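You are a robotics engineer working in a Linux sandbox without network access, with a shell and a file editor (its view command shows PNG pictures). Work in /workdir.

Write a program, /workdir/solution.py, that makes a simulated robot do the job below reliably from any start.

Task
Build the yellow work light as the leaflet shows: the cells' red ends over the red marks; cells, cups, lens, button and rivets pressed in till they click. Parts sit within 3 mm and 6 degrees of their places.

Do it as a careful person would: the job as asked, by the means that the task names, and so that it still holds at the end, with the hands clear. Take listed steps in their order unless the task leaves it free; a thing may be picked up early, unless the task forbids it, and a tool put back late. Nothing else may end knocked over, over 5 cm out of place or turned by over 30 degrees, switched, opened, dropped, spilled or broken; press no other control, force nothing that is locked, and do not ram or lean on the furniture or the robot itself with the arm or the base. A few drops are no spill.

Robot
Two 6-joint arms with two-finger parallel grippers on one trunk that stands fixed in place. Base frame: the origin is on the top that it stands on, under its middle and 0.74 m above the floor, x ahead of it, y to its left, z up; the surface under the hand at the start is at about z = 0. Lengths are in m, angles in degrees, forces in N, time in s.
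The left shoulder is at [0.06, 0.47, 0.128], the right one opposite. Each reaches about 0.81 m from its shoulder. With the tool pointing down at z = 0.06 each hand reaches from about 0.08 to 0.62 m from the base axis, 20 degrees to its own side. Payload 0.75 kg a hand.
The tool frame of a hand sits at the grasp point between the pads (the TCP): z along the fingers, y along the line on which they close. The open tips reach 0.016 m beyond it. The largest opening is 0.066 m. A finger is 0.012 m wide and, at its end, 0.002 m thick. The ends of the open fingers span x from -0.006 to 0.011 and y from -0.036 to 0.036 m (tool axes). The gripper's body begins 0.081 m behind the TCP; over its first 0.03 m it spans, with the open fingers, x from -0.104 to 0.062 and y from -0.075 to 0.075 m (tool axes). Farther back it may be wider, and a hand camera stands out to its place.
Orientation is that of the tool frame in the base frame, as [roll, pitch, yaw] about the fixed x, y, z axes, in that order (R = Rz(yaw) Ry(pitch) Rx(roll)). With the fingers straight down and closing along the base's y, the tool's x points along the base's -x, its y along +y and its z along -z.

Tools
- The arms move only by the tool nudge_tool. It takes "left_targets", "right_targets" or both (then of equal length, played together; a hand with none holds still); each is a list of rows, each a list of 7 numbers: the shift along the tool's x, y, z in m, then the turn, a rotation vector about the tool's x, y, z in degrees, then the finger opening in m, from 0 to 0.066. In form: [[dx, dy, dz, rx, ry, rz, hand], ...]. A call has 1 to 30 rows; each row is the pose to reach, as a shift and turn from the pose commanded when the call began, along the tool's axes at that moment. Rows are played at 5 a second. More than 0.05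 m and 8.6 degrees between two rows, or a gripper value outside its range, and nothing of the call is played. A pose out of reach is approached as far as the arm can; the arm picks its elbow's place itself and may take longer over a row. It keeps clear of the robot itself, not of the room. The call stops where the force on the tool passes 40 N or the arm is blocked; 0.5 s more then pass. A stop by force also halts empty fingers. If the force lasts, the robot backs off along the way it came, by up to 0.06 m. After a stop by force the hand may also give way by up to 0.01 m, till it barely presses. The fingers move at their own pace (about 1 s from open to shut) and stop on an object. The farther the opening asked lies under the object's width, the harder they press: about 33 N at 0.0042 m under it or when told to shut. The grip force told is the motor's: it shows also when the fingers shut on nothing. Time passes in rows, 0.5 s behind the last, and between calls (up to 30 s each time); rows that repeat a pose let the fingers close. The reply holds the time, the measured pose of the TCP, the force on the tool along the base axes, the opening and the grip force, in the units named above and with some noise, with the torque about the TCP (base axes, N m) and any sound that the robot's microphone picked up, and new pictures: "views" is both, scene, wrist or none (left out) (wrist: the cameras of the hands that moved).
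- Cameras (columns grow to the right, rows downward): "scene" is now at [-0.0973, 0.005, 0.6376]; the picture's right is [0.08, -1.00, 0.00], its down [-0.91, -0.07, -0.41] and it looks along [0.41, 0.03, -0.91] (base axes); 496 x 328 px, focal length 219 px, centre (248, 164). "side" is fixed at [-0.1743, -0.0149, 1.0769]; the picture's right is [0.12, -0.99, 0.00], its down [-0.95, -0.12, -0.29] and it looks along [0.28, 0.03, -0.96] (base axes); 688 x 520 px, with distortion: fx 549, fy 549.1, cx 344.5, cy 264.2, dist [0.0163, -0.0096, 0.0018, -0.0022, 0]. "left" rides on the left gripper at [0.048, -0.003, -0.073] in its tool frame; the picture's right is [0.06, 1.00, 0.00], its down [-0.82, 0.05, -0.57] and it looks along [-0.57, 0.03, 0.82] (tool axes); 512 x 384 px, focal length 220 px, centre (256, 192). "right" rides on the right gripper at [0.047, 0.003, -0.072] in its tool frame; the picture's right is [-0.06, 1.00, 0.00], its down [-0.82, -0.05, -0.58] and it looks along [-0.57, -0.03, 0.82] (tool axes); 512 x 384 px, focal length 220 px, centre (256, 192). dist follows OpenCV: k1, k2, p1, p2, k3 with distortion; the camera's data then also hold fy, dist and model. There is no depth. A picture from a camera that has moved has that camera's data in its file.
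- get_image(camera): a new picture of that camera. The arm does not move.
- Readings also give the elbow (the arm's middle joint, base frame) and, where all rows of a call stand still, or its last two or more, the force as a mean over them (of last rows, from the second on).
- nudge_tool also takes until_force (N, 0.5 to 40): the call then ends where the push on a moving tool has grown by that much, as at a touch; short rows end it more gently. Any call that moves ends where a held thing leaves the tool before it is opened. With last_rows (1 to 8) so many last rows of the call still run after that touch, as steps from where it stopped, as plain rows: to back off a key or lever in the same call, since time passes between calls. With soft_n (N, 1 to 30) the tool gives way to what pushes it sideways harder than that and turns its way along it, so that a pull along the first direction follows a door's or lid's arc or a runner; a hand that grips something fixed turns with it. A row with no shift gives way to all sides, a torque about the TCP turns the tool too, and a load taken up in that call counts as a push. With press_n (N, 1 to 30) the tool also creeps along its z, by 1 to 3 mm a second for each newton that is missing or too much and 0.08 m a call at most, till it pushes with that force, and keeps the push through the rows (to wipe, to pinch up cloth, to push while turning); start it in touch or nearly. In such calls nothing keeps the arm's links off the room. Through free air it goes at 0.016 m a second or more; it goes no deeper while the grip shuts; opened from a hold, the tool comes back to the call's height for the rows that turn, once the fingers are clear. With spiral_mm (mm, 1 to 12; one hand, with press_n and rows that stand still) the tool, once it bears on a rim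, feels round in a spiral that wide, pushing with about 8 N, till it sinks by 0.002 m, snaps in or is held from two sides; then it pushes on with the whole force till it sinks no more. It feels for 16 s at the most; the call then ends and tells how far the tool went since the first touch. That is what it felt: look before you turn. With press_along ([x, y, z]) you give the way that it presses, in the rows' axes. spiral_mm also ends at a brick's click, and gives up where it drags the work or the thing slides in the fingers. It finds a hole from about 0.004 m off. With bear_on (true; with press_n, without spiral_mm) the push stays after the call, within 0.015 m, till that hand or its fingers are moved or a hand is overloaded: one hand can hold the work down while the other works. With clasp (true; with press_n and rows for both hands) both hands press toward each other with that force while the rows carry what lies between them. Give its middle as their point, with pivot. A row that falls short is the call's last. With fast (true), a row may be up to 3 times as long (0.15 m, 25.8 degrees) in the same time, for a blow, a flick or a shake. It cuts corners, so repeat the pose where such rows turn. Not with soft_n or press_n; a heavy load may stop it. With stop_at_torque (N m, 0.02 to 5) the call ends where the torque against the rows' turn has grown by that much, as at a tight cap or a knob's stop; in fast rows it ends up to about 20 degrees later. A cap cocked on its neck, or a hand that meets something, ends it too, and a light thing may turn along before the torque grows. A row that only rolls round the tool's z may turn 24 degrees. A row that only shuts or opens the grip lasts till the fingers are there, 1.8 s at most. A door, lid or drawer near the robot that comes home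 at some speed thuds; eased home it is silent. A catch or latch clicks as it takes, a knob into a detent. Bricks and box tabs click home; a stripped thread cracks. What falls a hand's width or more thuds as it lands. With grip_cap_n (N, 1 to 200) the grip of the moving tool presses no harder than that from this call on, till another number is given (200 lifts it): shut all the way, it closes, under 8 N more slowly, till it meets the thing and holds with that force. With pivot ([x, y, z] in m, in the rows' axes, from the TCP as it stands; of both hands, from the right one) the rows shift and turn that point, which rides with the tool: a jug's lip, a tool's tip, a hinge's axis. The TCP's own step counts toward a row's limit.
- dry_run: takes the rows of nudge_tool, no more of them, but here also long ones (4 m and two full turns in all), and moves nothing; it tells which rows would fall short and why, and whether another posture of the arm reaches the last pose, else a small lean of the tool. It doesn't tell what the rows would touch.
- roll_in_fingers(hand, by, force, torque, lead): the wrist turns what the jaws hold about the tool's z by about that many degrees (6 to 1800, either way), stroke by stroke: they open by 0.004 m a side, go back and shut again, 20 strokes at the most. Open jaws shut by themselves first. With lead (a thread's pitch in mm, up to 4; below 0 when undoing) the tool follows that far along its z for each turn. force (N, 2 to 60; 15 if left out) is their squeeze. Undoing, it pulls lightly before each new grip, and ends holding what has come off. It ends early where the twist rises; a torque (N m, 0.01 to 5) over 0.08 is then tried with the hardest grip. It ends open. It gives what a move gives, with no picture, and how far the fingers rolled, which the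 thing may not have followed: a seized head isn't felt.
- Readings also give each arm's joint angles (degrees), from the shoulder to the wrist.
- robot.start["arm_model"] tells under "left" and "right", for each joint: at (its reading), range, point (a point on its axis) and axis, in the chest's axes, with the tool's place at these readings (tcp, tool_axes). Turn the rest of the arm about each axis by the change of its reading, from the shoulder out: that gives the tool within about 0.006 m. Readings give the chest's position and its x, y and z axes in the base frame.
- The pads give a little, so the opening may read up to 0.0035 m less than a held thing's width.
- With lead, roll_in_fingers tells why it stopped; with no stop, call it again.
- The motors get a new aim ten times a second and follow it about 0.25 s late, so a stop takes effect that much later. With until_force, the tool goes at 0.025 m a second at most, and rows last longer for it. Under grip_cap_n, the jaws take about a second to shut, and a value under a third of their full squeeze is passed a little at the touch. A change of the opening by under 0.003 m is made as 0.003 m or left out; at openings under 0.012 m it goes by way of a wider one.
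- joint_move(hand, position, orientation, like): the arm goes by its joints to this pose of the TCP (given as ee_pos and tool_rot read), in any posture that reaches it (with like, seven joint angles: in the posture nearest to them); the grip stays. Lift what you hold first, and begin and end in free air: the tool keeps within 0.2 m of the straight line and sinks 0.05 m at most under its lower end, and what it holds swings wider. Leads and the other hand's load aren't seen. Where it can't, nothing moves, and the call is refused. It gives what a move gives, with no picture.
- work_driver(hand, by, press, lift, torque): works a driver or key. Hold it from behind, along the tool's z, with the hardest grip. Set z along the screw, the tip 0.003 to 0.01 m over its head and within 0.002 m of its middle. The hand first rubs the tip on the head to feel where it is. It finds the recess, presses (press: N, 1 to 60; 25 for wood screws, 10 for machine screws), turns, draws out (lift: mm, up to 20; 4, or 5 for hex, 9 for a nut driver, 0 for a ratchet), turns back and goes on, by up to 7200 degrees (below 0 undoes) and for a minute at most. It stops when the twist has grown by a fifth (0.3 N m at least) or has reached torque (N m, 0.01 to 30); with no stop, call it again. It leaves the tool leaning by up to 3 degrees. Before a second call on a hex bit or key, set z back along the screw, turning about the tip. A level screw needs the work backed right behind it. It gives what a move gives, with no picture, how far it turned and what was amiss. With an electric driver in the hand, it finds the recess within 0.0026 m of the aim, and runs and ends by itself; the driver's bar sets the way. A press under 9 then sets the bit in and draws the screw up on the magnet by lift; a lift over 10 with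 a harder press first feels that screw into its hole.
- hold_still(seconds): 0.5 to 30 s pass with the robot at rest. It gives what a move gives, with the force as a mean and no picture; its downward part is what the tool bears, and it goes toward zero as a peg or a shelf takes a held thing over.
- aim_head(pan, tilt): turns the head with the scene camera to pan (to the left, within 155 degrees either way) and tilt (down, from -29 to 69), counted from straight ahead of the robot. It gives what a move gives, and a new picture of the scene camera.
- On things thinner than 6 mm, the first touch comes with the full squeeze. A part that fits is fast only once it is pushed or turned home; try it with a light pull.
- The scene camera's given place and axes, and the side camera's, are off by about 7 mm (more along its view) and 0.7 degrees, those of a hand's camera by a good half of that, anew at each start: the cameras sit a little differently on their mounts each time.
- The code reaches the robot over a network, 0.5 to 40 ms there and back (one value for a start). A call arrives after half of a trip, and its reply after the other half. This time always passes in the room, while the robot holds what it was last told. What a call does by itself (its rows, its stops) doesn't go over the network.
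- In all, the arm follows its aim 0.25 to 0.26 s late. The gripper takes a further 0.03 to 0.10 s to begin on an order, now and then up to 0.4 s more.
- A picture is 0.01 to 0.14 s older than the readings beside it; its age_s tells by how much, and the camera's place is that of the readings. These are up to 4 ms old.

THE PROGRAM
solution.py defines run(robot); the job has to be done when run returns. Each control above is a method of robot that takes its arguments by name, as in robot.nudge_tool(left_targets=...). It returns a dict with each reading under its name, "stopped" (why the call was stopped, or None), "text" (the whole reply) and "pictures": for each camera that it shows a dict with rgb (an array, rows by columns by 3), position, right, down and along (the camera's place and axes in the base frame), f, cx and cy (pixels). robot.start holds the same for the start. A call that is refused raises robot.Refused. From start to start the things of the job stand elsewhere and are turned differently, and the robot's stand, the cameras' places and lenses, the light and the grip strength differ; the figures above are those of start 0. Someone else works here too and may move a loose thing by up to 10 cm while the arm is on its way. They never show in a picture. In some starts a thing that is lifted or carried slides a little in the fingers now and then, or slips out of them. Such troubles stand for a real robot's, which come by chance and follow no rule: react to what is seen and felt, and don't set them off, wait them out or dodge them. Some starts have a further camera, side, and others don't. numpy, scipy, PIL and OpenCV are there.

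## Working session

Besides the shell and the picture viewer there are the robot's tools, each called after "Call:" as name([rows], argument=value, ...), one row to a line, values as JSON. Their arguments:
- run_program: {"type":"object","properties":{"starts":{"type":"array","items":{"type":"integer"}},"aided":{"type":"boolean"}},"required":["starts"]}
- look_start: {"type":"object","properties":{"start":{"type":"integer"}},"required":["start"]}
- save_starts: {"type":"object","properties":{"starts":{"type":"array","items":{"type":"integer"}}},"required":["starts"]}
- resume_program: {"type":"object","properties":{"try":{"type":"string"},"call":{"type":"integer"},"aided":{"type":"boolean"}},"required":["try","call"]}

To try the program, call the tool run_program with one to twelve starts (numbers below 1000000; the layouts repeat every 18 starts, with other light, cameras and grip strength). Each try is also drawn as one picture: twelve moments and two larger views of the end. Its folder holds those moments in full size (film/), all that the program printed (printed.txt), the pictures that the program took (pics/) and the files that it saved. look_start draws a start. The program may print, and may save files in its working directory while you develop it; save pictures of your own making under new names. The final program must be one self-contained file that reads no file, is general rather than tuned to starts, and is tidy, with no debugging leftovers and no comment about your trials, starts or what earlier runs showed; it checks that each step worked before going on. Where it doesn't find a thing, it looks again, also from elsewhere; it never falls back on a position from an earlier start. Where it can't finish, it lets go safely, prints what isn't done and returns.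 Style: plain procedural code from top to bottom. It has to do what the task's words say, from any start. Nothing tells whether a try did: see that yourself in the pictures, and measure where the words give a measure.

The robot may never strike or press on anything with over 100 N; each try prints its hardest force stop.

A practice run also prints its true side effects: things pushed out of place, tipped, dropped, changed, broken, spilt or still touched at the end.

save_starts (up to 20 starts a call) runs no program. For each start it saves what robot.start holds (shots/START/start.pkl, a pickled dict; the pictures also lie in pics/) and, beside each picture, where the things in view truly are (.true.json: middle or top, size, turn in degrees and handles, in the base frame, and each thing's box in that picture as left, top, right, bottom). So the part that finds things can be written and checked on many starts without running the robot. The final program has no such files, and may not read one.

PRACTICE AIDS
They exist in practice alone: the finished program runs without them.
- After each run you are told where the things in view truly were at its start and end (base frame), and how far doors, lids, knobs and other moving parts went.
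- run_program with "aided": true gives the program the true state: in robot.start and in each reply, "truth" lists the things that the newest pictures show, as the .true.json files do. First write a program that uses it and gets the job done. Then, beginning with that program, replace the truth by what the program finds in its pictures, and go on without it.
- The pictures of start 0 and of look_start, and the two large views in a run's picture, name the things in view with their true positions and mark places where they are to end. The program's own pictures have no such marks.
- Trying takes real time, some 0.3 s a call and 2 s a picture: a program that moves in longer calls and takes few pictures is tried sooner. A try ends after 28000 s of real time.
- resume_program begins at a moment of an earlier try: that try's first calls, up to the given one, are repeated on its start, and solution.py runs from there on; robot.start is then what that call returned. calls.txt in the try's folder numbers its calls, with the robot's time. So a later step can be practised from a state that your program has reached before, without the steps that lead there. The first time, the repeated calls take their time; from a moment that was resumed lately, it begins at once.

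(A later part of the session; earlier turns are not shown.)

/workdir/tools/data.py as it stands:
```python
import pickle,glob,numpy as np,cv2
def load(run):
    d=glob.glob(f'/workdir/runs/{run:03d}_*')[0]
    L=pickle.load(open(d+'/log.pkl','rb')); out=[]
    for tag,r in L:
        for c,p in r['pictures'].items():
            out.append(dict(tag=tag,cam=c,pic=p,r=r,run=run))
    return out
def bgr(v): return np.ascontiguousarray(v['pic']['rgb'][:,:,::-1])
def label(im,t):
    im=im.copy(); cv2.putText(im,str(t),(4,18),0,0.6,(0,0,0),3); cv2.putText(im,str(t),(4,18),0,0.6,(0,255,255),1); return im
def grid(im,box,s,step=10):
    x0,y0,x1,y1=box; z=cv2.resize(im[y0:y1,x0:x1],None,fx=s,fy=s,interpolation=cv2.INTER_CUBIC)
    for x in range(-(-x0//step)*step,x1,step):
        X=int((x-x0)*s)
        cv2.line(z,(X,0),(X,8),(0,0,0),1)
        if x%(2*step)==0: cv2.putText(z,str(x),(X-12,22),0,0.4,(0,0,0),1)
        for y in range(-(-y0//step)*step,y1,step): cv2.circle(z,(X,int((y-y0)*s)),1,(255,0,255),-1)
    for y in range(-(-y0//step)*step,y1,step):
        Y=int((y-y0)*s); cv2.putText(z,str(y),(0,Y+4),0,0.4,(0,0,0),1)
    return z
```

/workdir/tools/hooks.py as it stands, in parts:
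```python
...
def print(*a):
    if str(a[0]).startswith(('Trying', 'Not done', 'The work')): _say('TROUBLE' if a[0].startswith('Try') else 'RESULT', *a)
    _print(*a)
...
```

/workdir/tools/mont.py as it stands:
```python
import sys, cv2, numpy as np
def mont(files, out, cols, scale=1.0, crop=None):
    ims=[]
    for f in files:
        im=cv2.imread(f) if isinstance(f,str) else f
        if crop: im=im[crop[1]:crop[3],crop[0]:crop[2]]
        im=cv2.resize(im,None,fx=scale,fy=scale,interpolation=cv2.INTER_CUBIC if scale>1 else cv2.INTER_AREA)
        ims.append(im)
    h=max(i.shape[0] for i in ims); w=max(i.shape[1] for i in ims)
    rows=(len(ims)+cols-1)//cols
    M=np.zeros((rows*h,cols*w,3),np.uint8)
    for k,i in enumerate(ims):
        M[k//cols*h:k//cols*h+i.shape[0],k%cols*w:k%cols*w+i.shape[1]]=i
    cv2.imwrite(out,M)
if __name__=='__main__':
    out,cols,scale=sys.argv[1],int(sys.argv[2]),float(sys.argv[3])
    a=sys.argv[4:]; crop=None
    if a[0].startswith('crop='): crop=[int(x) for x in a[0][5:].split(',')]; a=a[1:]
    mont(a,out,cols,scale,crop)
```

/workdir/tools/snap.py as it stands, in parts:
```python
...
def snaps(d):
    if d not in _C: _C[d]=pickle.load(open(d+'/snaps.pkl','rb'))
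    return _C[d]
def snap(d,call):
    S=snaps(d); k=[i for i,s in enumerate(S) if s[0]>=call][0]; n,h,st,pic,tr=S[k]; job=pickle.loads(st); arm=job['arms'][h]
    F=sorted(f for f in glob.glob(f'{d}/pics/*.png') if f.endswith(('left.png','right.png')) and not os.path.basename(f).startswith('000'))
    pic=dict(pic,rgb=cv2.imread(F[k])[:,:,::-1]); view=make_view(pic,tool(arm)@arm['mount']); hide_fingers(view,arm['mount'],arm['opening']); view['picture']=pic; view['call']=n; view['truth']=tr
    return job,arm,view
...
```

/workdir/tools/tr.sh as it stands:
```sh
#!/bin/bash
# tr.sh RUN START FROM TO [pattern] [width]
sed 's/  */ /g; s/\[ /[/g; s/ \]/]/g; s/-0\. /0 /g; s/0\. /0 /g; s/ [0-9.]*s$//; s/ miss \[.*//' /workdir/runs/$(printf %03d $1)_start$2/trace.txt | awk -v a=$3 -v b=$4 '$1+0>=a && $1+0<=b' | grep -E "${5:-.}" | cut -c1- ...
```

```bash
cd /workdir && tools/tr.sh 18 54 0 400 "stock|fit cup r(28|50|110)|inspect|DONE" 260 | cut -c1-250; grep -rn "dry_run" exp/*.py | head -5; grep -rhi "fall\|falls short\|in reach" runs/00*/printed.txt | cut -c1-400 | sort | uniq -c | sort -rn | head -8
```

```text
 7 11 stock leaf [479.2 -24.3 0.] back(309,-26) front(359,-282) stand(237,255) strip(284,-366) lens(414,124) cell(76,148) cell(150,50) button(369,236) switch(155,161) cup(41,-249) cup(181,-338) cup(455,-342) cup(304,155) rivet(321,339) rivet(422,-108
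 28 66 inspect cell True
 80 165 inspect cell True
107 210 DONE cell by hand [-0.8 -0.1 0.4] back [0.248, -0.039, 0.022] 14.0 | cell[-58.7 0.2 14.] y0 t4
109 214 inspect cell True
139 262 DONE cell by hand [-0.3 0 -1.8] back [0.248, -0.038, 0.022] 14.0 | cell[14.3 -0.5 13.] y0 t6; cell[-58.9 -0.8 14.] y0 t4
141 265 inspect switch True
167 309 DONE switch by hand [0.6 0.7 -0.6] back [0.248, -0.038, 0.022] 14.0 | board[74.2 0 34.] y-180 t0; cell[14.3 -0.5 13.] y0 t6; cell[-58.9 -0.8 14.] y0 t4
170 317 inspect strip True
194 357 DONE strip by hand [-0.2 0.3 0.8] back [0.248, -0.039, 0.022] 14.0 | board[74.5 1. 34.] y-180 t0; strip[-17.5 0.2 25.] y0 t0; cell[13.6 0.7 13.] y0 t6; cell[-58.7 0.2 14.] y0 t4
196 361 fit cup r28 s0.86 n46 step [-2.1 -5.2 0.2 0 0 0.] at [185.4 -349.9 0.2 -0.]
196 361 inspect cup True
224 404 DONE cup by hand [1.4 0.2 -0.1] back [0.246, -0.039, 0.022] 14.0 | board[73.2 0.3 34.] y-180 t0; strip[-16.5 0 25.] y0 t0; cell[14.3 -0.5 13.] y0 t6; cell[-58.9 -0.8 14.] y0 t4; cup[-68.2 -0.5 36.] y-44 t0
226 408 fit cup r28 s0.75 n38 step [-5.7 -1. 0.3 0 0 0.] at [42.5 -256.1 0.3 0.]
226 408 inspect cup True
252 447 DONE cup by hand [1.9 -0.4 -1.] back [0.245, -0.039, 0.022] 14.0 | strip[-16.5 0 25.] y0 t0; cell[13.6 0.7 13.] y0 t6; cell[-58.9 -0.8 14.] y0 t4; cup[-67.9 0.4 36.] y-44 t0; cup[-34. 0.2 36.] y53 t0
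256 458 fit cup r28 s0.30 n17 step [-0.5 -0.4 0 0 0 -0.] at [310.4 148.5 0 -0.]
256 458 fit cup r28 s0.30 n17 step [-0.5 -0.4 0 0 0 -0.] at [310.4 148.5 0 -0.]
258 462 fit cup r50 s0.41 n17 step [-0.5 -0.5 0 0 0 0.] at [310.4 148.5 0 0.]
258 462 fit cup r28 s0.41 n17 step [-0.5 -0.5 0 0 0 0.] at [310.4 148.5 0 0.]
260 464 fit cup r110 s0.43 n15 step [-0.4 0 0 0 0 -0.] at [310.6 148.9 0 -0.]
260 464 fit cup r28 s0.43 n15 step [-0.4 0 0 0 0 -0.] at [310.6 148.9 0 -0.]
260 464 inspect cup False
263 472 fit cup r28 s0.89 n46 step [5.1 -5.1 -0.5 0 0 -0.] at [467.4 -353.8 -0.5 0.]
263 472 inspect cup True
290 516 DONE cup by hand [0.1 -0.1 -0.2] back [0.245, -0.039, 0.022] 14.0 | cell[13.3 -0.2 13.] y0 t6; cell[-58.9 -0.8 14.] y0 t4; cup[0 0 36.] y-145 t0; cup[-68.2 -0.5 36.] y-44 t0; cup[-34. 0.2 36.] y53 t0
292 521 stock leaf [486.1 -30.6 0.] back(235,-36) front(369,-292) stand(246,244) lens(423,113) button(376,223) rivet(328,333) rivet(429,-115) rivet(431,-99) rivet(77,349)
293 522 stock leaf [486.1 -30.6 0.] back(235,-36) front(369,-292) stand(246,244) lens(423,113) button(376,223) rivet(328,333) rivet(429,-115) rivet(431,-99) rivet(77,349)
294 524 stock leaf [486.1 -30.6 0.] back(235,-36) front(369,-292) stand(246,244) lens(423,113) button(376,223) rivet(328,333) rivet(429,-115) rivet(431,-99) rivet(77,349) cup(23,-354)
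296 530 fit cup r28 s0.16 n9 step [-4. -25.1 0 0 0 -0.] at [19.5 -379.5 0 -0.]
296 530 fit cup r28 s0.16 n9 step [-4. -25.1 0 0 0 -0.] at [19.5 -379.5 0 -0.]
298 532 fit cup r50 s0.20 n9 step [-6.1 -27. 0 0 0 0.] at [17.4 -381.5 0 -0.]
298 532 fit cup r28 s0.20 n9 step [-6.1 -27. 0 0 0 0.] at [17.4 -381.5 0 -0.]
300 535 fit cup r110 s0.32 n10 step [63.6 -26.3 0 0 0 -0.] at [87.1 -380.8 0 0.]
300 535 fit cup r28 s0.22 n8 step [-6.3 -27. 0 0 0 -0.] at [17.1 -381.5 0 -0.]
300 535 inspect cup False
302 541 stock leaf [486.1 -30.6 0.] back(235,-36) front(369,-292) stand(246,244) lens(423,113) button(376,223) rivet(328,333) rivet(429,-115) rivet(431,-99) rivet(77,349)
303 542 stock leaf [486.1 -30.6 0.] back(235,-36) front(369,-292) stand(246,244) lens(423,113) button(376,223) rivet(328,333) rivet(429,-115) rivet(431,-99) rivet(77,349)
304 544 stock leaf [486.1 -30.6 0.] back(235,-36) front(369,-292) stand(246,244) lens(423,113) button(376,223) rivet(328,333) rivet(429,-115) rivet(431,-99) rivet(77,349)
305 546 stock leaf [486.1 -30.6 0.] back(235,-36) front(369,-292) stand(246,244) lens(423,113) button(376,223) rivet(328,333) rivet(429,-115) rivet(431,-99) rivet(77,349) cup(13,358)
307 551 fit cup r28 s0.14 n8 step [3.3 20.1 0 0 0 0.] at [16.7 378.6 0 0.]
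307 551 fit cup r28 s0.14 n8 step [3.3 20.1 0 0 0 0.] at [16.7 378.6 0 0.]
309 554 fit cup r50 s0.19 n9 step [4.3 23.2 0 0 0 0.] at [17.7 381.7 0 -0.]
309 554 fit cup r28 s0.19 n9 step [4.3 23.2 0 0 0 0.] at [17.7 381.7 0 -0.]
311 556 fit cup r110 s0.21 n6 step [60.3 -21.5 0 0 0 0.] at [73.8 337. 0 0.]
311 556 fit cup r28 s0.17 n6 step [4.9 22.7 0 0 0 -0.] at [18.4 381.2 0 -0.]
311 556 inspect cup False
313 562 stock leaf [486.1 -30.6 0.] back(235,-36) front(369,-292) stand(246,244) lens(423,113) button(376,223) rivet(328,333) rivet(429,-115) rivet(431,-99) rivet(72,342)
314 563 stock leaf [486.1 -30.6 0.] back(235,-36) front(369,-292) stand(246,244) lens(423,113) button(376,223) rivet(328,333) rivet(429,-115) rivet(431,-99) rivet(72,342)
315 565 stock leaf [486.1 -30.6 0.] back(235,-36) front(369,-292) stand(246,244) lens(423,113) button(376,223) rivet(328,333) rivet(429,-115) rivet(431,-99) rivet(72,342)
316 567 stock leaf [486.1 -30.6 0.] back(235,-36) front(369,-292) stand(246,244) lens(423,113) button(376,223) rivet(328,333) rivet(429,-115) rivet(431,-99) rivet(72,342) cup(-50,-107)
316 567 inspect cup False
317 569 stock leaf [486.1 -30.6 0.] back(235,-36) front(369,-292) stand(246,244) lens(423,113) button(376,223) rivet(328,333) rivet(429,-115) rivet(431,-99) rivet(72,342)
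318 571 stock leaf [486.1 -30.6 0.] back(235,-36) front(369,-292) stand(246,244) lens(423,113) button(376,223) rivet(328,333) rivet(429,-115) rivet(431,-99) rivet(72,342)
319 572 stock leaf [486.1 -30.6 0.] back(235,-36) front(369,-292) stand(246,244) lens(423,113) button(376,223) rivet(328,333) rivet(429,-115) rivet(431,-99) rivet(72,342) cup(91,-356)
321 577 fit cup r28 s0.12 n7 step [2.2 -21.2 0 0 0 -0.] at [93.3 -377.6 0 -0.]
321 577 fit cup r28 s0.12 n7 step [2.2 -21.2 0 0 0 -0.] at [93.3 -377.6 0 -0.]
323 580 fit cup r50 s0.20 n9 step [-1.8 -21.2 0 0 0 0.] at [89.4 -377.7 0 -0.]
323 580 fit cup r28 s0.20 n9 step [-1.8 -21.2 0 0 0 0.] at [89.4 -377.7 0 -0.]
325 583 fit cup r110 s0.21 n8 step [-2.5 -25.3 0 0 0 -0.] at [88.6 -381.8 0 -0.]
325 583 fit cup r28 s0.21 n8 step [-2.5 -25.3 0 0 0 -0.] at [88.6 -381.8 0 -0.]
325 583 inspect cup False
327 588 stock leaf [486.1 -30.6 0.] back(235,-36) front(369,-292) stand(246,244) lens(423,113) button(376,223) rivet(328,333) rivet(429,-115) rivet(431,-99) rivet(72,342)
328 589 stock leaf [486.1 -30.6 0.] back(235,-36) front(369,-292) stand(246,244) lens(423,113) button(376,223) rivet(328,333) rivet(429,-115) rivet(431,-99) rivet(72,342)
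329 591 stock leaf [486.1 -30.6 0.] back(235,-36) front(369,-292) stand(246,244) lens(423,113) button(376,223) rivet(328,333) rivet(429,-115) rivet(431,-99) rivet(72,342)
330 593 stock leaf [486.1 -30.6 0.] back(235,-36) front(369,-292) stand(246,244) lens(423,113) button(376,223) rivet(328,333) rivet(429,-115) rivet(431,-99) rivet(72,342) cup(296,132)
332 598 fit cup r28 s0.28 n16 step [13.4 16.1 0 0 0 -0.] at [309.5 147.6 0 -0.]
332 598 fit cup r28 s0.28 n16 step [13.4 16.1 0 0 0 -0.] at [309.5 147.6 0 -0.]
334 600 fit cup r50 s0.36 n15 step [14.8 15. 0 0 0 0.] at [310.9 146.5 0 -0.]
334 600 fit cup r28 s0.36 n15 step [14.8 15. 0 0 0 0.] at [310.9 146.5 0 -0.]
336 603 fit cup r110 s0.44 n15 step [13.8 16.4 0 0 0 0.] at [309.9 147.9 0 -0.]
336 603 fit cup r28 s0.44 n15 step [13.8 16.4 0 0 0 0.] at [309.9 147.9 0 -0.]
336 603 inspect cup False
338 608 stock leaf [486.1 -30.6 0.] back(235,-36) front(369,-292) stand(246,244) lens(423,113) button(376,223) rivet(328,333) rivet(429,-115) rivet(431,-99) rivet(72,342)
339 610 stock leaf [486.1 -30.6 0.] back(235,-36) front(369,-292) stand(246,244) lens(423,113) button(376,223) rivet(328,333) rivet(429,-115) rivet(431,-99) rivet(72,342)
340 611 stock leaf [486.1 -30.6 0.] back(235,-36) front(369,-292) stand(246,244) lens(423,113) button(376,223) rivet(328,333) rivet(429,-115) rivet(431,-99) rivet(72,342)
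341 613 stock leaf [486.1 -30.6 0.] back(235,-36) front(369,-292) stand(246,244) lens(423,113) button(376,223) rivet(328,333) rivet(429,-115) rivet(431,-99) rivet(72,342)
342 616 stock leaf [486.1 -30.6 0.] back(235,-36) front(369,-292) stand(246,244) lens(423,113) button(376,223) rivet(328,333) rivet(429,-115) rivet(431,-99) rivet(72,342) cup(330,161)
344 620 fit cup r28 s0.25 n14 step [-14.3 -9.3 0 0 0 0.] at [315.6 151.7 0 -0.]
344 620 fit cup r28 s0.25 n14 step [-14.3 -9.3 0 0 0 0.] at [315.6 151.7 0 -0.]
346 623 fit cup r50 s0.35 n14 step [-16.9 -11.6 0 0 0 -0.] at [313. 149.4 0 -0.]
346 623 fit cup r28 s0.35 n14 step [-16.9 -11.6 0 0 0 -0.] at [313. 149.4 0 -0.]
348 626 fit cup r110 s0.44 n15 step [-18.2 -11.8 0 0 0 -0.] at [311.7 149.1 0 -0.]
348 626 fit cup r28 s0.44 n15 step [-18.2 -11.8 0 0 0 -0.] at [311.7 149.1 0 -0.]
348 626 inspect cup False
350 630 stock leaf [486.1 -30.6 0.] back(235,-36) front(369,-292) stand(246,244) lens(423,113) button(376,223) rivet(328,333) rivet(429,-115) rivet(431,-99) rivet(72,342)
351 632 stock leaf [486.1 -30.6 0.] back(235,-36) front(369,-292) stand(246,244) lens(423,113) button(376,223) rivet(328,333) rivet(429,-115) rivet(431,-99) rivet(72,342)
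352 634 stock leaf [486.1 -30.6 0.] back(235,-36) front(369,-292) stand(246,244) lens(423,113) button(376,223) rivet(328,333) rivet(429,-115) rivet(431,-99) rivet(72,342)
353 636 stock leaf [486.1 -30.6 0.] back(235,-36) front(369,-292) stand(246,244) lens(423,113) button(376,223) rivet(328,333) rivet(429,-115) rivet(431,-99) rivet(72,342)
354 638 stock leaf [486.1 -30.6 0.] back(235,-36) front(369,-292) stand(246,244) lens(423,113) button(376,223) rivet(328,333) rivet(429,-115) rivet(431,-99) rivet(72,342)
355 639 stock leaf [486.1 -30.6 0.] back(235,-36) front(369,-292) stand(246,244) lens(423,113) button(376,223) rivet(328,333) rivet(429,-115) rivet(431,-99) rivet(72,342)
357 644 stock leaf [486.1 -30.6 0.] back(235,-36) front(369,-292) stand(246,244) lens(423,113) button(376,223) rivet(328,333) rivet(429,-115) rivet(431,-99) rivet(72,342) cup(22,47)
359 648 fit cup r28 s0.20 n7 step [8. -21.4 0 0 0 0.] at [29.6 25.7 0 0.]
359 648 fit cup r28 s0.20 n7 step [8. -21.4 0 0 0 0.] at [29.6 25.7 0 0.]
361 650 fit cup r50 s0.24 n8 step [5.8 -47. 0 0 0 0.] at [27.5 0.1 0 0.]
361 650 fit cup r28 s0.16 n6 step [6.6 -18.2 0 0 0 -0.] at [28.3 28.8 0 -0.]
363 653 fit cup r110 s0.19 n6 step [-73.6 -41.2 0.1 0 0 0.] at [-52. 5.9 0.1 0.]
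363 653 fit cup r28 s0.15 n5 step [9. -18.3 0 0 0 0.] at [30.7 28.8 0 0.]
363 653 inspect cup False
365 658 stock leaf [486.1 -30.6 0.] back(235,-36) front(369,-292) stand(246,244) lens(423,113) button(376,223) rivet(328,333) rivet(429,-115) rivet(431,-99) rivet(72,342)
366 660 stock leaf [486.1 -30.6 0.] back(235,-36) front(369,-292) stand(246,244) lens(423,113) button(376,223) rivet(328,333) rivet(429,-115) rivet(431,-99) rivet(72,342)
367 661 stock leaf [486.1 -30.6 0.] back(235,-36) front(369,-292) stand(246,244) lens(423,113) button(376,223) rivet(328,333) rivet(429,-115) rivet(431,-99) rivet(72,342)
368 663 stock leaf [486.1 -30.6 0.] back(235,-36) front(369,-292) stand(246,244) lens(423,113) button(376,223) rivet(328,333) rivet(429,-115) rivet(431,-99) rivet(72,342)
369 665 stock leaf [486.1 -30.6 0.] back(235,-36) front(369,-292) stand(246,244) lens(423,113) button(376,223) rivet(328,333) rivet(429,-115) rivet(431,-99) rivet(72,342)
370 667 stock leaf [486.1 -30.6 0.] back(235,-36) front(369,-292) stand(246,244) lens(423,113) button(376,223) rivet(328,333) rivet(429,-115) rivet(431,-99) rivet(72,342)
372 672 stock leaf [486.1 -30.6 0.] back(235,-36) front(369,-292) stand(246,244) lens(423,113) button(376,223) rivet(328,333) rivet(429,-115) rivet(431,-99) rivet(72,342) cup(-12,39)
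374 676 fit cup r28 s0.15 n4 step [-35.5 -32.2 0.2 0 0 0.] at [-47.5 7. 0.2 0.]
374 676 fit cup r28 s0.15 n4 step [-35.5 -32.2 0.2 0 0 0.] at [-47.5 7. 0.2 0.]
376 682 fit cup r50 s0.15 n5 step [-14.1 -6.9 0 0 0 -0.] at [-26.1 32.2 0 -0.]
376 682 fit cup r28 s0.15 n5 step [-14.1 -6.9 0 0 0 -0.] at [-26.1 32.2 0 -0.]
378 685 fit cup r110 s0.28 n7 step [-36.6 -55. 0.1 0 0 0.] at [-48.6 -15.9 0.1 -0.]
378 685 fit cup r28 s0.19 n5 step [-4.9 -0.4 0 0 0 -0.] at [-16.8 38.8 0 -0.]
378 685 inspect cup False
380 690 stock leaf [486.1 -30.6 0.] back(235,-36) front(369,-292) stand(246,244) lens(423,113) button(376,223) rivet(328,333) rivet(429,-115) rivet(431,-99) rivet(72,342)
381 692 stock leaf [486.1 -30.6 0.] back(235,-36) front(369,-292) stand(246,244) lens(423,113) button(376,223) rivet(328,333) rivet(429,-115) rivet(431,-99) rivet(72,342)
382 693 stock leaf [486.1 -30.6 0.] back(235,-36) front(369,-292) stand(246,244) lens(423,113) button(376,223) rivet(328,333) rivet(429,-115) rivet(431,-99) rivet(72,342)
383 695 stock leaf [486.1 -30.6 0.] back(235,-36) front(369,-292) stand(246,244) lens(423,113) button(376,223) rivet(328,333) rivet(429,-115) rivet(431,-99) rivet(72,342)
384 698 stock leaf [486.1 -30.6 0.] back(235,-36) front(369,-292) stand(246,244) lens(423,113) button(376,223) rivet(328,333) rivet(429,-115) rivet(431,-99) rivet(72,342)
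385 699 stock leaf [486.1 -30.6 0.] back(235,-36) front(369,-292) stand(246,244) lens(423,113) button(376,223) rivet(328,333) rivet(429,-115) rivet(431,-99) rivet(72,342)
387 704 stock leaf [486.1 -30.6 0.] back(235,-36) front(369,-292) stand(246,244) lens(423,113) button(376,223) rivet(328,333) rivet(429,-115) rivet(431,-99) rivet(72,342) cup(-44,29)
389 708 fit cup r28 s0.23 n6 step [1.5 -17.1 0.1 0 0 -0.] at [-42.1 12.2 0.1 -0.]
389 708 fit cup r28 s0.23 n6 step [1.5 -17.1 0.1 0 0 -0.] at [-42.1 12.2 0.1 -0.]
393 712 fit cup r50 s0.25 n7 step [-3.5 -25.3 0.1 0 0 -0.] at [-47.1 4. 0.1 -0.]
393 712 fit cup r28 s0.25 n7 step [-3.5 -25.3 0.1 0 0 -0.] at [-47.1 4. 0.1 -0.]
395 716 fit cup r110 s0.22 n7 step [69.8 -35. 0 0 0 0.] at [26.2 -5.7 0 0.]
395 716 fit cup r28 s0.20 n6 step [-2.2 -14.2 0 0 0 -0.] at [-45.7 15.1 0 -0.]
395 716 inspect cup False
exp/e2.py:5:    print(robot.dry_run(right_targets=[[0,0,0,0,0,0,0.066],[0,0.5,0,0,0,0,0.066]]))
exp/e6.py:12:        s=step_between(T0,T); r=robot.dry_run(right_targets=[[*map(float,s[:3]/1000),*map(float,s[3:]),0.066]]); print({k:v for k,v in r.items() if k!='pictures'})
      2 {'stopped': None, 'text': 'every row is in reach', 'every row is in reach': ''}
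      1 {'stopped': None, 'text': 'right hand would fall short: row 2 (row 2: the arm is stretched; short by 0.259 m and 0.0 degrees; no clear posture reaches the last pose from here)', 'right hand would fall short': 'row 2 (row 2: the arm is stretched; short by 0.259 m and 0.0 degrees; no clear posture reaches the last pose from here)', 'pictures': {}}
      1 {'stopped': None, 'text': "right hand would fall short: row 1 (row 1: the arm would meet the robot's body; short by 0.063 m and 20.0 degrees; no clear posture reaches the last pose from here; it does with the tool turned by [0.0, 15.0, 0.0] degrees about the base axes)", 'right hand would fall short': "row 1 (row 1: the arm would meet the robot's body; short by 0.063 m and 20.0 degrees; no clear p
      1 {'stopped': None, 'text': "right hand would fall short: row 1 (row 1: the arm would meet the robot's body; short by 0.063 m and 20.0 degrees; no clear posture reaches the last pose from here; it does with the tool turned by [-11.0, 11.0, 0.0] degrees about the base axes)", 'right hand would fall short': "row 1 (row 1: the arm would meet the robot's body; short by 0.063 m and 20.0 degrees; no clear
```

View /workdir/runs/018_start54/film.png

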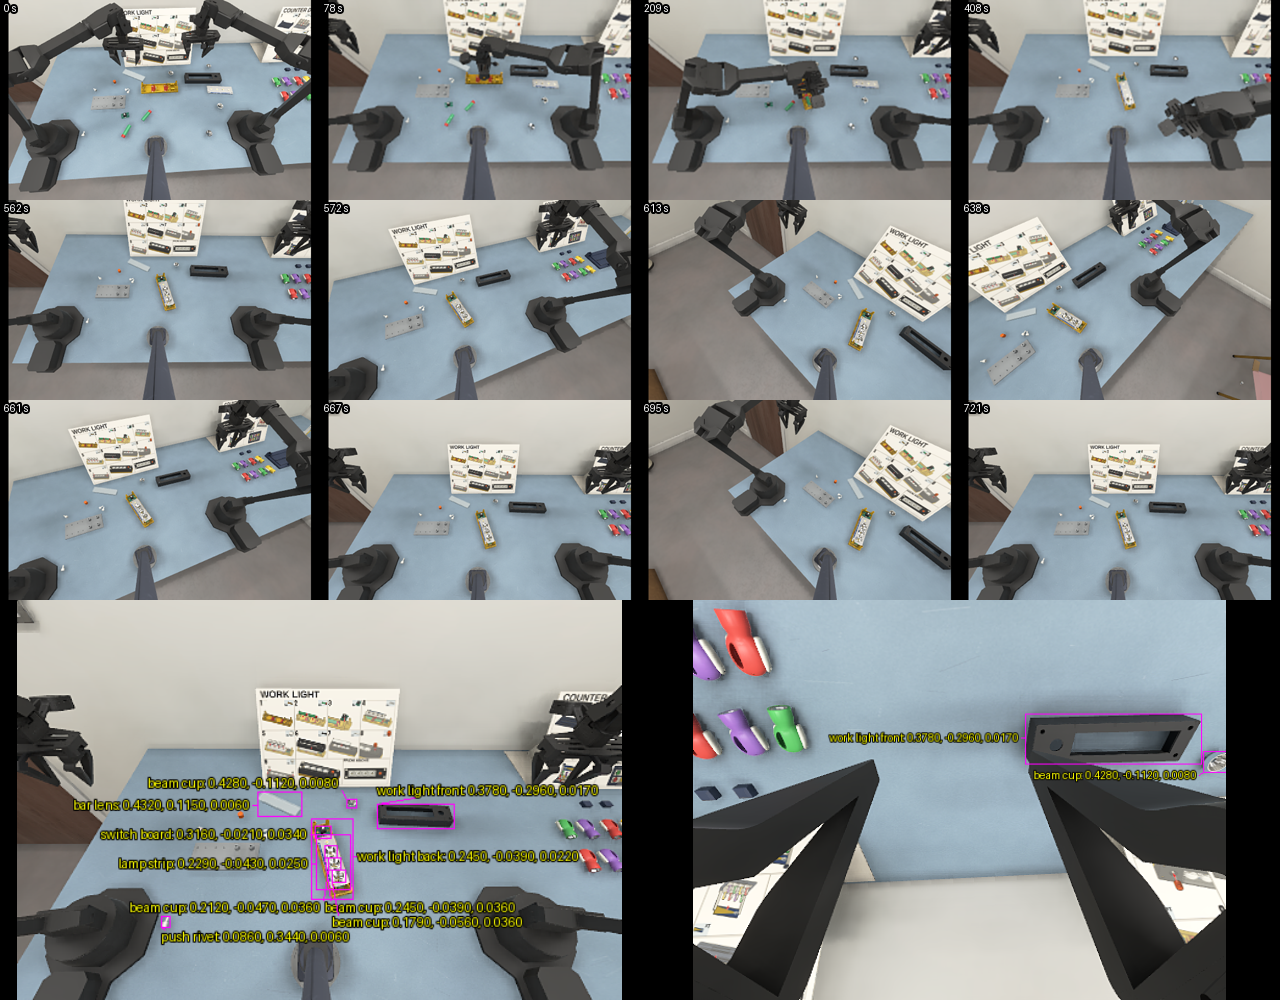

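```bash
cd /workdir && tools/tr.sh 18 45 612 790 "STEP|plan|sink|hold|TROUB|fit lens|press|tamp|grip|DONE|feel|track" 210; H=384 python3 tools/snap.py 18 45 1.0 631 641 654 668 681 716
```

```text
612 1025 fit lens r28 s0.94 n132 step [1.1 -1.1 -1.2 0.1 -0.2 -0.] at [389.2 88.7 -1.1 99.6]
612 1025 plan lens cost 5.5 left open 47 tool [383.4 122.7 20.6 -180 0 99.6] -> [178.3 -63.7 66.9 179.9 0.1 97.3]
616 1034 fit lens r9 s0.89 n116 step [1.4 -0.5 1.3 0 -0.3 0.2] at [389.4 90.2 0.1 99.8]
620 1040 sink -0.1,0.8,7.5/5 0.7,0.3,2.1/5 0.5,0.3,-0.3/5
621 1042 grip 35.1 32.9
623 1044 hold True step [-2.8 0.1 1.7 0 0.4 0.1] open 35.1
628 1054 hold True step [0.3 -0.1 -0.9 -0.1 0.2 0.] open 35.1
628 1054 track [-0.4 0.4 -0.4 0 0.1 0.]
633 1063 sink 0.4,-0.2,5.4/6 0.0,-0.9,4.4/14 0.0,-1.0,4.4/13
638 1068 press 0.0,-0.0,-0.1/15 0.1,-0.0,-0.1/19 -0.0,-0.0,-0.2/26 -0.1,-0.1,-0.3/32 0.0,0.0,0.4/0
644 1078 hold True step [-0.2 0 -0.1 0 0.7 -0.1] open 35.1
644 1078 track [-0.5 0.1 -0.9 0 0.2 -0.]
647 1083 sink -0.1,-0.2,5.2/6 0.4,-1.8,4.4/13
648 1099 feel moved [0 3.1 -0.2 -1. -0.3 0.8] F [0.6 -4.6 9.4]
653 1105 press -0.1,0.0,-0.3/12 -0.2,0.0,-0.4/18 -0.2,0.0,-0.5/23 -0.5,0.2,-0.7/27 -0.3,0.3,-0.2/5
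657 1109 track [-1.8 0.1 -0.3 0 0.1 0.4]
657 1109 tamp back [0.184, -0.116, 0.022] -84.0 | cup[34.1 -0.6 36.] y167 t0; cup[-34.2 -0.4 36.] y-23 t0; cup[-68.5 -0.8 36.] y165 t0; cup[0 0 36.] y90 t0; lens[-18.1 -0.1 52.] y0 t0
662 1121 fit lens r8 s0.98 n76 step [3. 1.5 2.6 0.2 -0.5 -0.5] at [182.4 -95.3 50 97.3]
664 1124 STEP 9 lens
666 1129 fit lens r28 s0.87 n121 step [1.7 0.3 1.7 0.5 -0.4 -0.] at [181.9 -93.6 51.7 97.3]
666 1129 plan lens cost 5.1 right open 47 tool [186.6 -127.7 73.7 179.2 -0.3 -82.7] -> [187.9 -132.2 66. 180 -0.1 -82.6]
669 1137 fit lens r9 s0.95 n112 step [-3.2 -1.1 -1.6 0 0.1 0.2] at [183.4 -96.7 50.1 97.5]
673 1143 sink -0.2,-0.3,11.5/5 -0.0,-0.1,4.7/5 -0.0,-0.1,0.1/5
674 1145 grip 0.0 22.8
674 1145 TROUBLE Trying again: the lens is not in the fingers
677 1149 STEP 9 lens
679 1154 fit lens r28 s0.89 n174 step [-2. 10.2 3.4 -0.5 -0.3 -0.3] at [180.7 -99. 53.5 96.5]
679 1154 plan lens cost 6.8 right open 47 tool [176.6 -64.7 75.2 179.7 0.1 96.5] -> [179.1 -63.8 66. -180 0.1 97.4]
682 1162 fit lens r9 s0.93 n117 step [4.3 -1.3 -4. -0.4 -1.4 0.] at [181.5 -94.5 49.4 96.5]
686 1168 sink -0.3,-0.4,8.9/5 -0.0,0.3,3.3/5 0.1,0.6,0.3/5
687 1170 grip 0.0 26.7
687 1170 TROUBLE Trying again: the lens is not in the fingers
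690 1174 STEP 9 lens
692 1178 fit lens r28 s0.84 n117 step [0.3 -8.3 1.6 0.9 2. -1.7] at [182. -94. 51. 95.9]
692 1178 plan lens cost 7.2 right open 47 tool [181.8 -90.3 72.7 179.5 -0.6 -84.1] -> [183.1 -94.5 66. 180 -0.1 -82.6]
695 1186 fit lens r9 s0.98 n108 step [-5.8 -1.5 -1.1 -0.3 -0.1 0.2] at [184. -99.6 50 96.1]
699 1193 sink 0.0,-0.0,9.3/5 0.1,-0.0,3.4/5 -0.1,-0.1,-0.0/6
700 1194 grip 35.1 33.2
702 1196 hold True step [-1.2 -0.1 3.2 0 -0.6 0.] open 35.1
707 1205 hold True step [0.2 0 0.3 0 0.3 0.] open 35.1
707 1205 track [-0.3 0.2 -0.2 0 0 -0.1]
710 1210 sink 0.3,0.8,4.7/6 0.3,0.9,4.6/14
715 1216 press 0.0,-0.0,0.1/13 0.0,-0.0,-0.0/18 0.1,-0.0,-0.1/26 0.1,-0.0,-0.1/29 0.0,0.1,-0.1/-0
721 1225 hold True step [-0.6 0 -0.3 0 -1.2 0.1] open 35.1
721 1225 track [0 0.5 -0.3 0 -0.1 0.]
724 1230 sink 0.5,0.4,4.5/8 0.7,0.8,4.4/16
725 1247 feel moved [-4.2 1.2 -0.6 -0.8 -0.4 -1.] F [2.3 -2.6 9.9]
730 1253 press -0.0,0.2,-0.0/16 -0.1,0.3,-0.0/18 -0.1,0.5,-0.1/25 0.2,0.5,-1.3/30 -7.0,3.4,-1.0/1
734 1257 track [0 0 0 0 0 0.]
734 1257 DONE lens by hand [-6.4 -9.9 0.9] back [0.173, -0.109, 0.022] -85.0 | cup[33.1 0.1 36.] y167 t0; cup[-35.1 0.1 36.] y-23 t0; cup[-69.3 0 36.] y165 t0; cup[-1. 0.1 36.] y91 t0; lens[-18. 0.6 51.] y0 t0
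734 1257 STEP 10 button
738 1262 plan button cost 4.8 right open 27 tool [285.9 -78.4 26.3 -180 0.1 -120.] -> [193.5 -189.3 66.3 -179.9 0.3 96.2]
744 1276 sink -0.9,0.4,9.0/4 -0.8,0.2,3.7/5 -0.9,0.3,-0.5/4
745 1277 grip 12.9 33.4
747 1279 hold True step [0 0 0 0 0 0.] open 12.9
753 1291 hold True step [-0.6 0 0.5 0 -0.7 -0.] open 14.4
753 1291 track [-0.1 0.2 -0.3 0 0 0.1]
757 1298 sink 0.2,0.3,10.2/5 0.1,0.7,6.0/12 0.0,1.5,1.7/17
761 1302 track [0.3 -0.7 0.2 0 0 -0.2]
761 1302 DONE button by hand [-1.8 1.2 -0.5] back [0.173, -0.108, 0.022] -85.0 | cup[-34.1 0 36.] y-23 t0; cup[-68.3 -0.1 36.] y165 t0; cup[0 0 36.] y91 t0; lens[-17.1 -0.5 51.] y0 t0; button[74.3 0.5 49.] y77 
761 1302 STEP 11 rivet
763 1307 plan rivet cost 28.9 right open 23.2 tool [94.7 -42.9 19.1 180 45. -120.3] -> [154.9 -19.4 61.7 179.9 -44.9 141.2]
763 1307 plan rivet cost 8.5 left open 23.2 tool [96.9 -39.1 19. -180 10 59.7] -> [271.2 -39.3 19. -180 10 -150.]
773 1333 sink 0.6,-0.6,12.4/4 0.5,-0.6,7.1/5 0.4,-0.3,1.5/5 0.6,-0.1,0.2/5
774 1334 grip 10.9 33.0
776 1336 hold True step [-0.9 0 0.3 0 0.4 0.] open 10.9
779 1345 hold True step [-0.1 0 0 0 -0.1 0.] open 10.9
782 1350 sink 0.4,0.3,1.6/4 0.5,-0.2,1.4/7
786 1354 STEP 11 rivet
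789 1364 plan rivet cost 10.9 left open 23.2 tool [272.6 -36.4 19.9 -180 30 30.5] -> [150.3 1.4 58.7 -179.8 -60 -114.]
```

View /workdir/v/a.png

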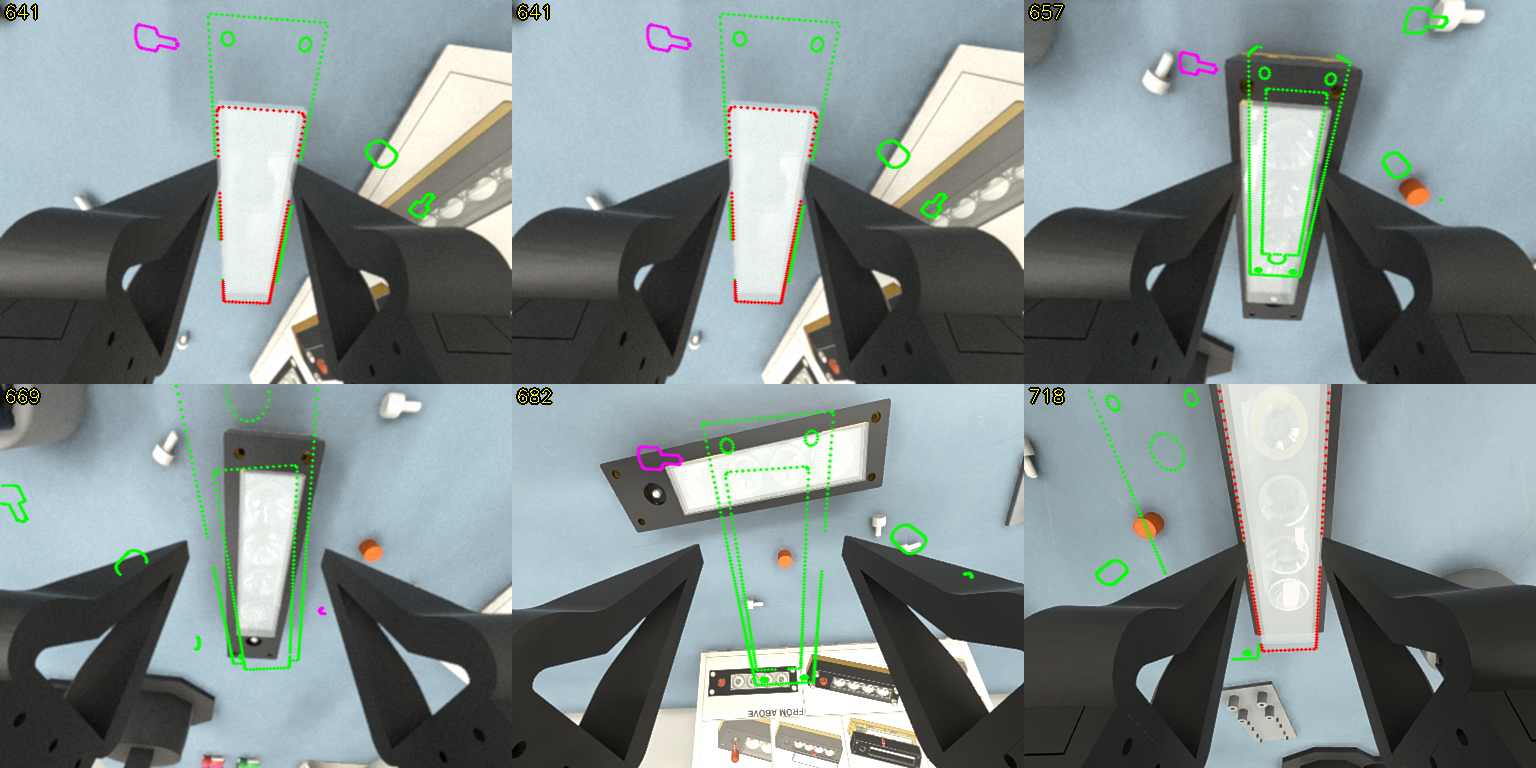

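```bash
cd /workdir && ls runs/018_start45/pics | wc -l; ls runs/018_start45/pics | grep png | sed -n '1,14p;$p' | tr '\n' ' '; python3 -c "
import pickle; S=pickle.load(open('runs/018_start45/snaps.pkl','rb')); print(len(S)); print(S[0][3])"; ls runs/018_start45/pics | grep -c "left.png\|right.png"; cat runs/018_start45/pics/$(ls runs/018_start45/pics | grep json | tail -1) | cut -c1-600; du -sh runs; df -h /workdir | tail -1
```

```text
370
000_left.png 000_right.png 000_scene.png 000_side.png 008_scene.png 011_right.png 012_right.png 016_right.png 019_right.png 022_right.png 024_right.png 027_right.png 030_right.png 032_scene.png 998_left.png 179
{'position': array([ 0.1529, -0.0929,  0.2155]), 'right': array([ 0.0585,  0.9983, -0.0028]), 'down': array([ 0.8183, -0.0463,  0.5729]), 'along': array([ 0.5717, -0.0358, -0.8196]), 'f': 219.8, 'cx': 256.0, 'cy': 192.0, 'age_s': 0.037}
181
{"position": [0.2487, -0.1422, 0.0801], "right": [0.7894, -0.6138, 0.0037], "down": [0.1561, 0.2066, 0.9659], "along": [-0.5937, -0.7619, 0.2589], "f": 219.8, "cx": 256.0, "cy": 192.0, "age_s": 0.024}
5.7G	runs
/dev/vda        252G  7.3G   74G   9% /
```

```bash
cd /workdir && sed -i "s|F=sorted(f for f in glob.glob(f'{d}/pics/\*.png') if f.endswith(('left.png','right.png')) and not os.path.basename(f).startswith('000'))|F=sorted((f for f in glob.glob(f'{d}/pics/*.png') if f.endswith(('left.png','right.png')) and not os.path.basename(f).startswith('000')),key=lambda f:int(os.path.basename(f).split('_')[0]))|" tools/snap.py && H=384 python3 tools/snap.py 18 45 1.04 628 644 657 662 669 707
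```

```text
(no output)
```

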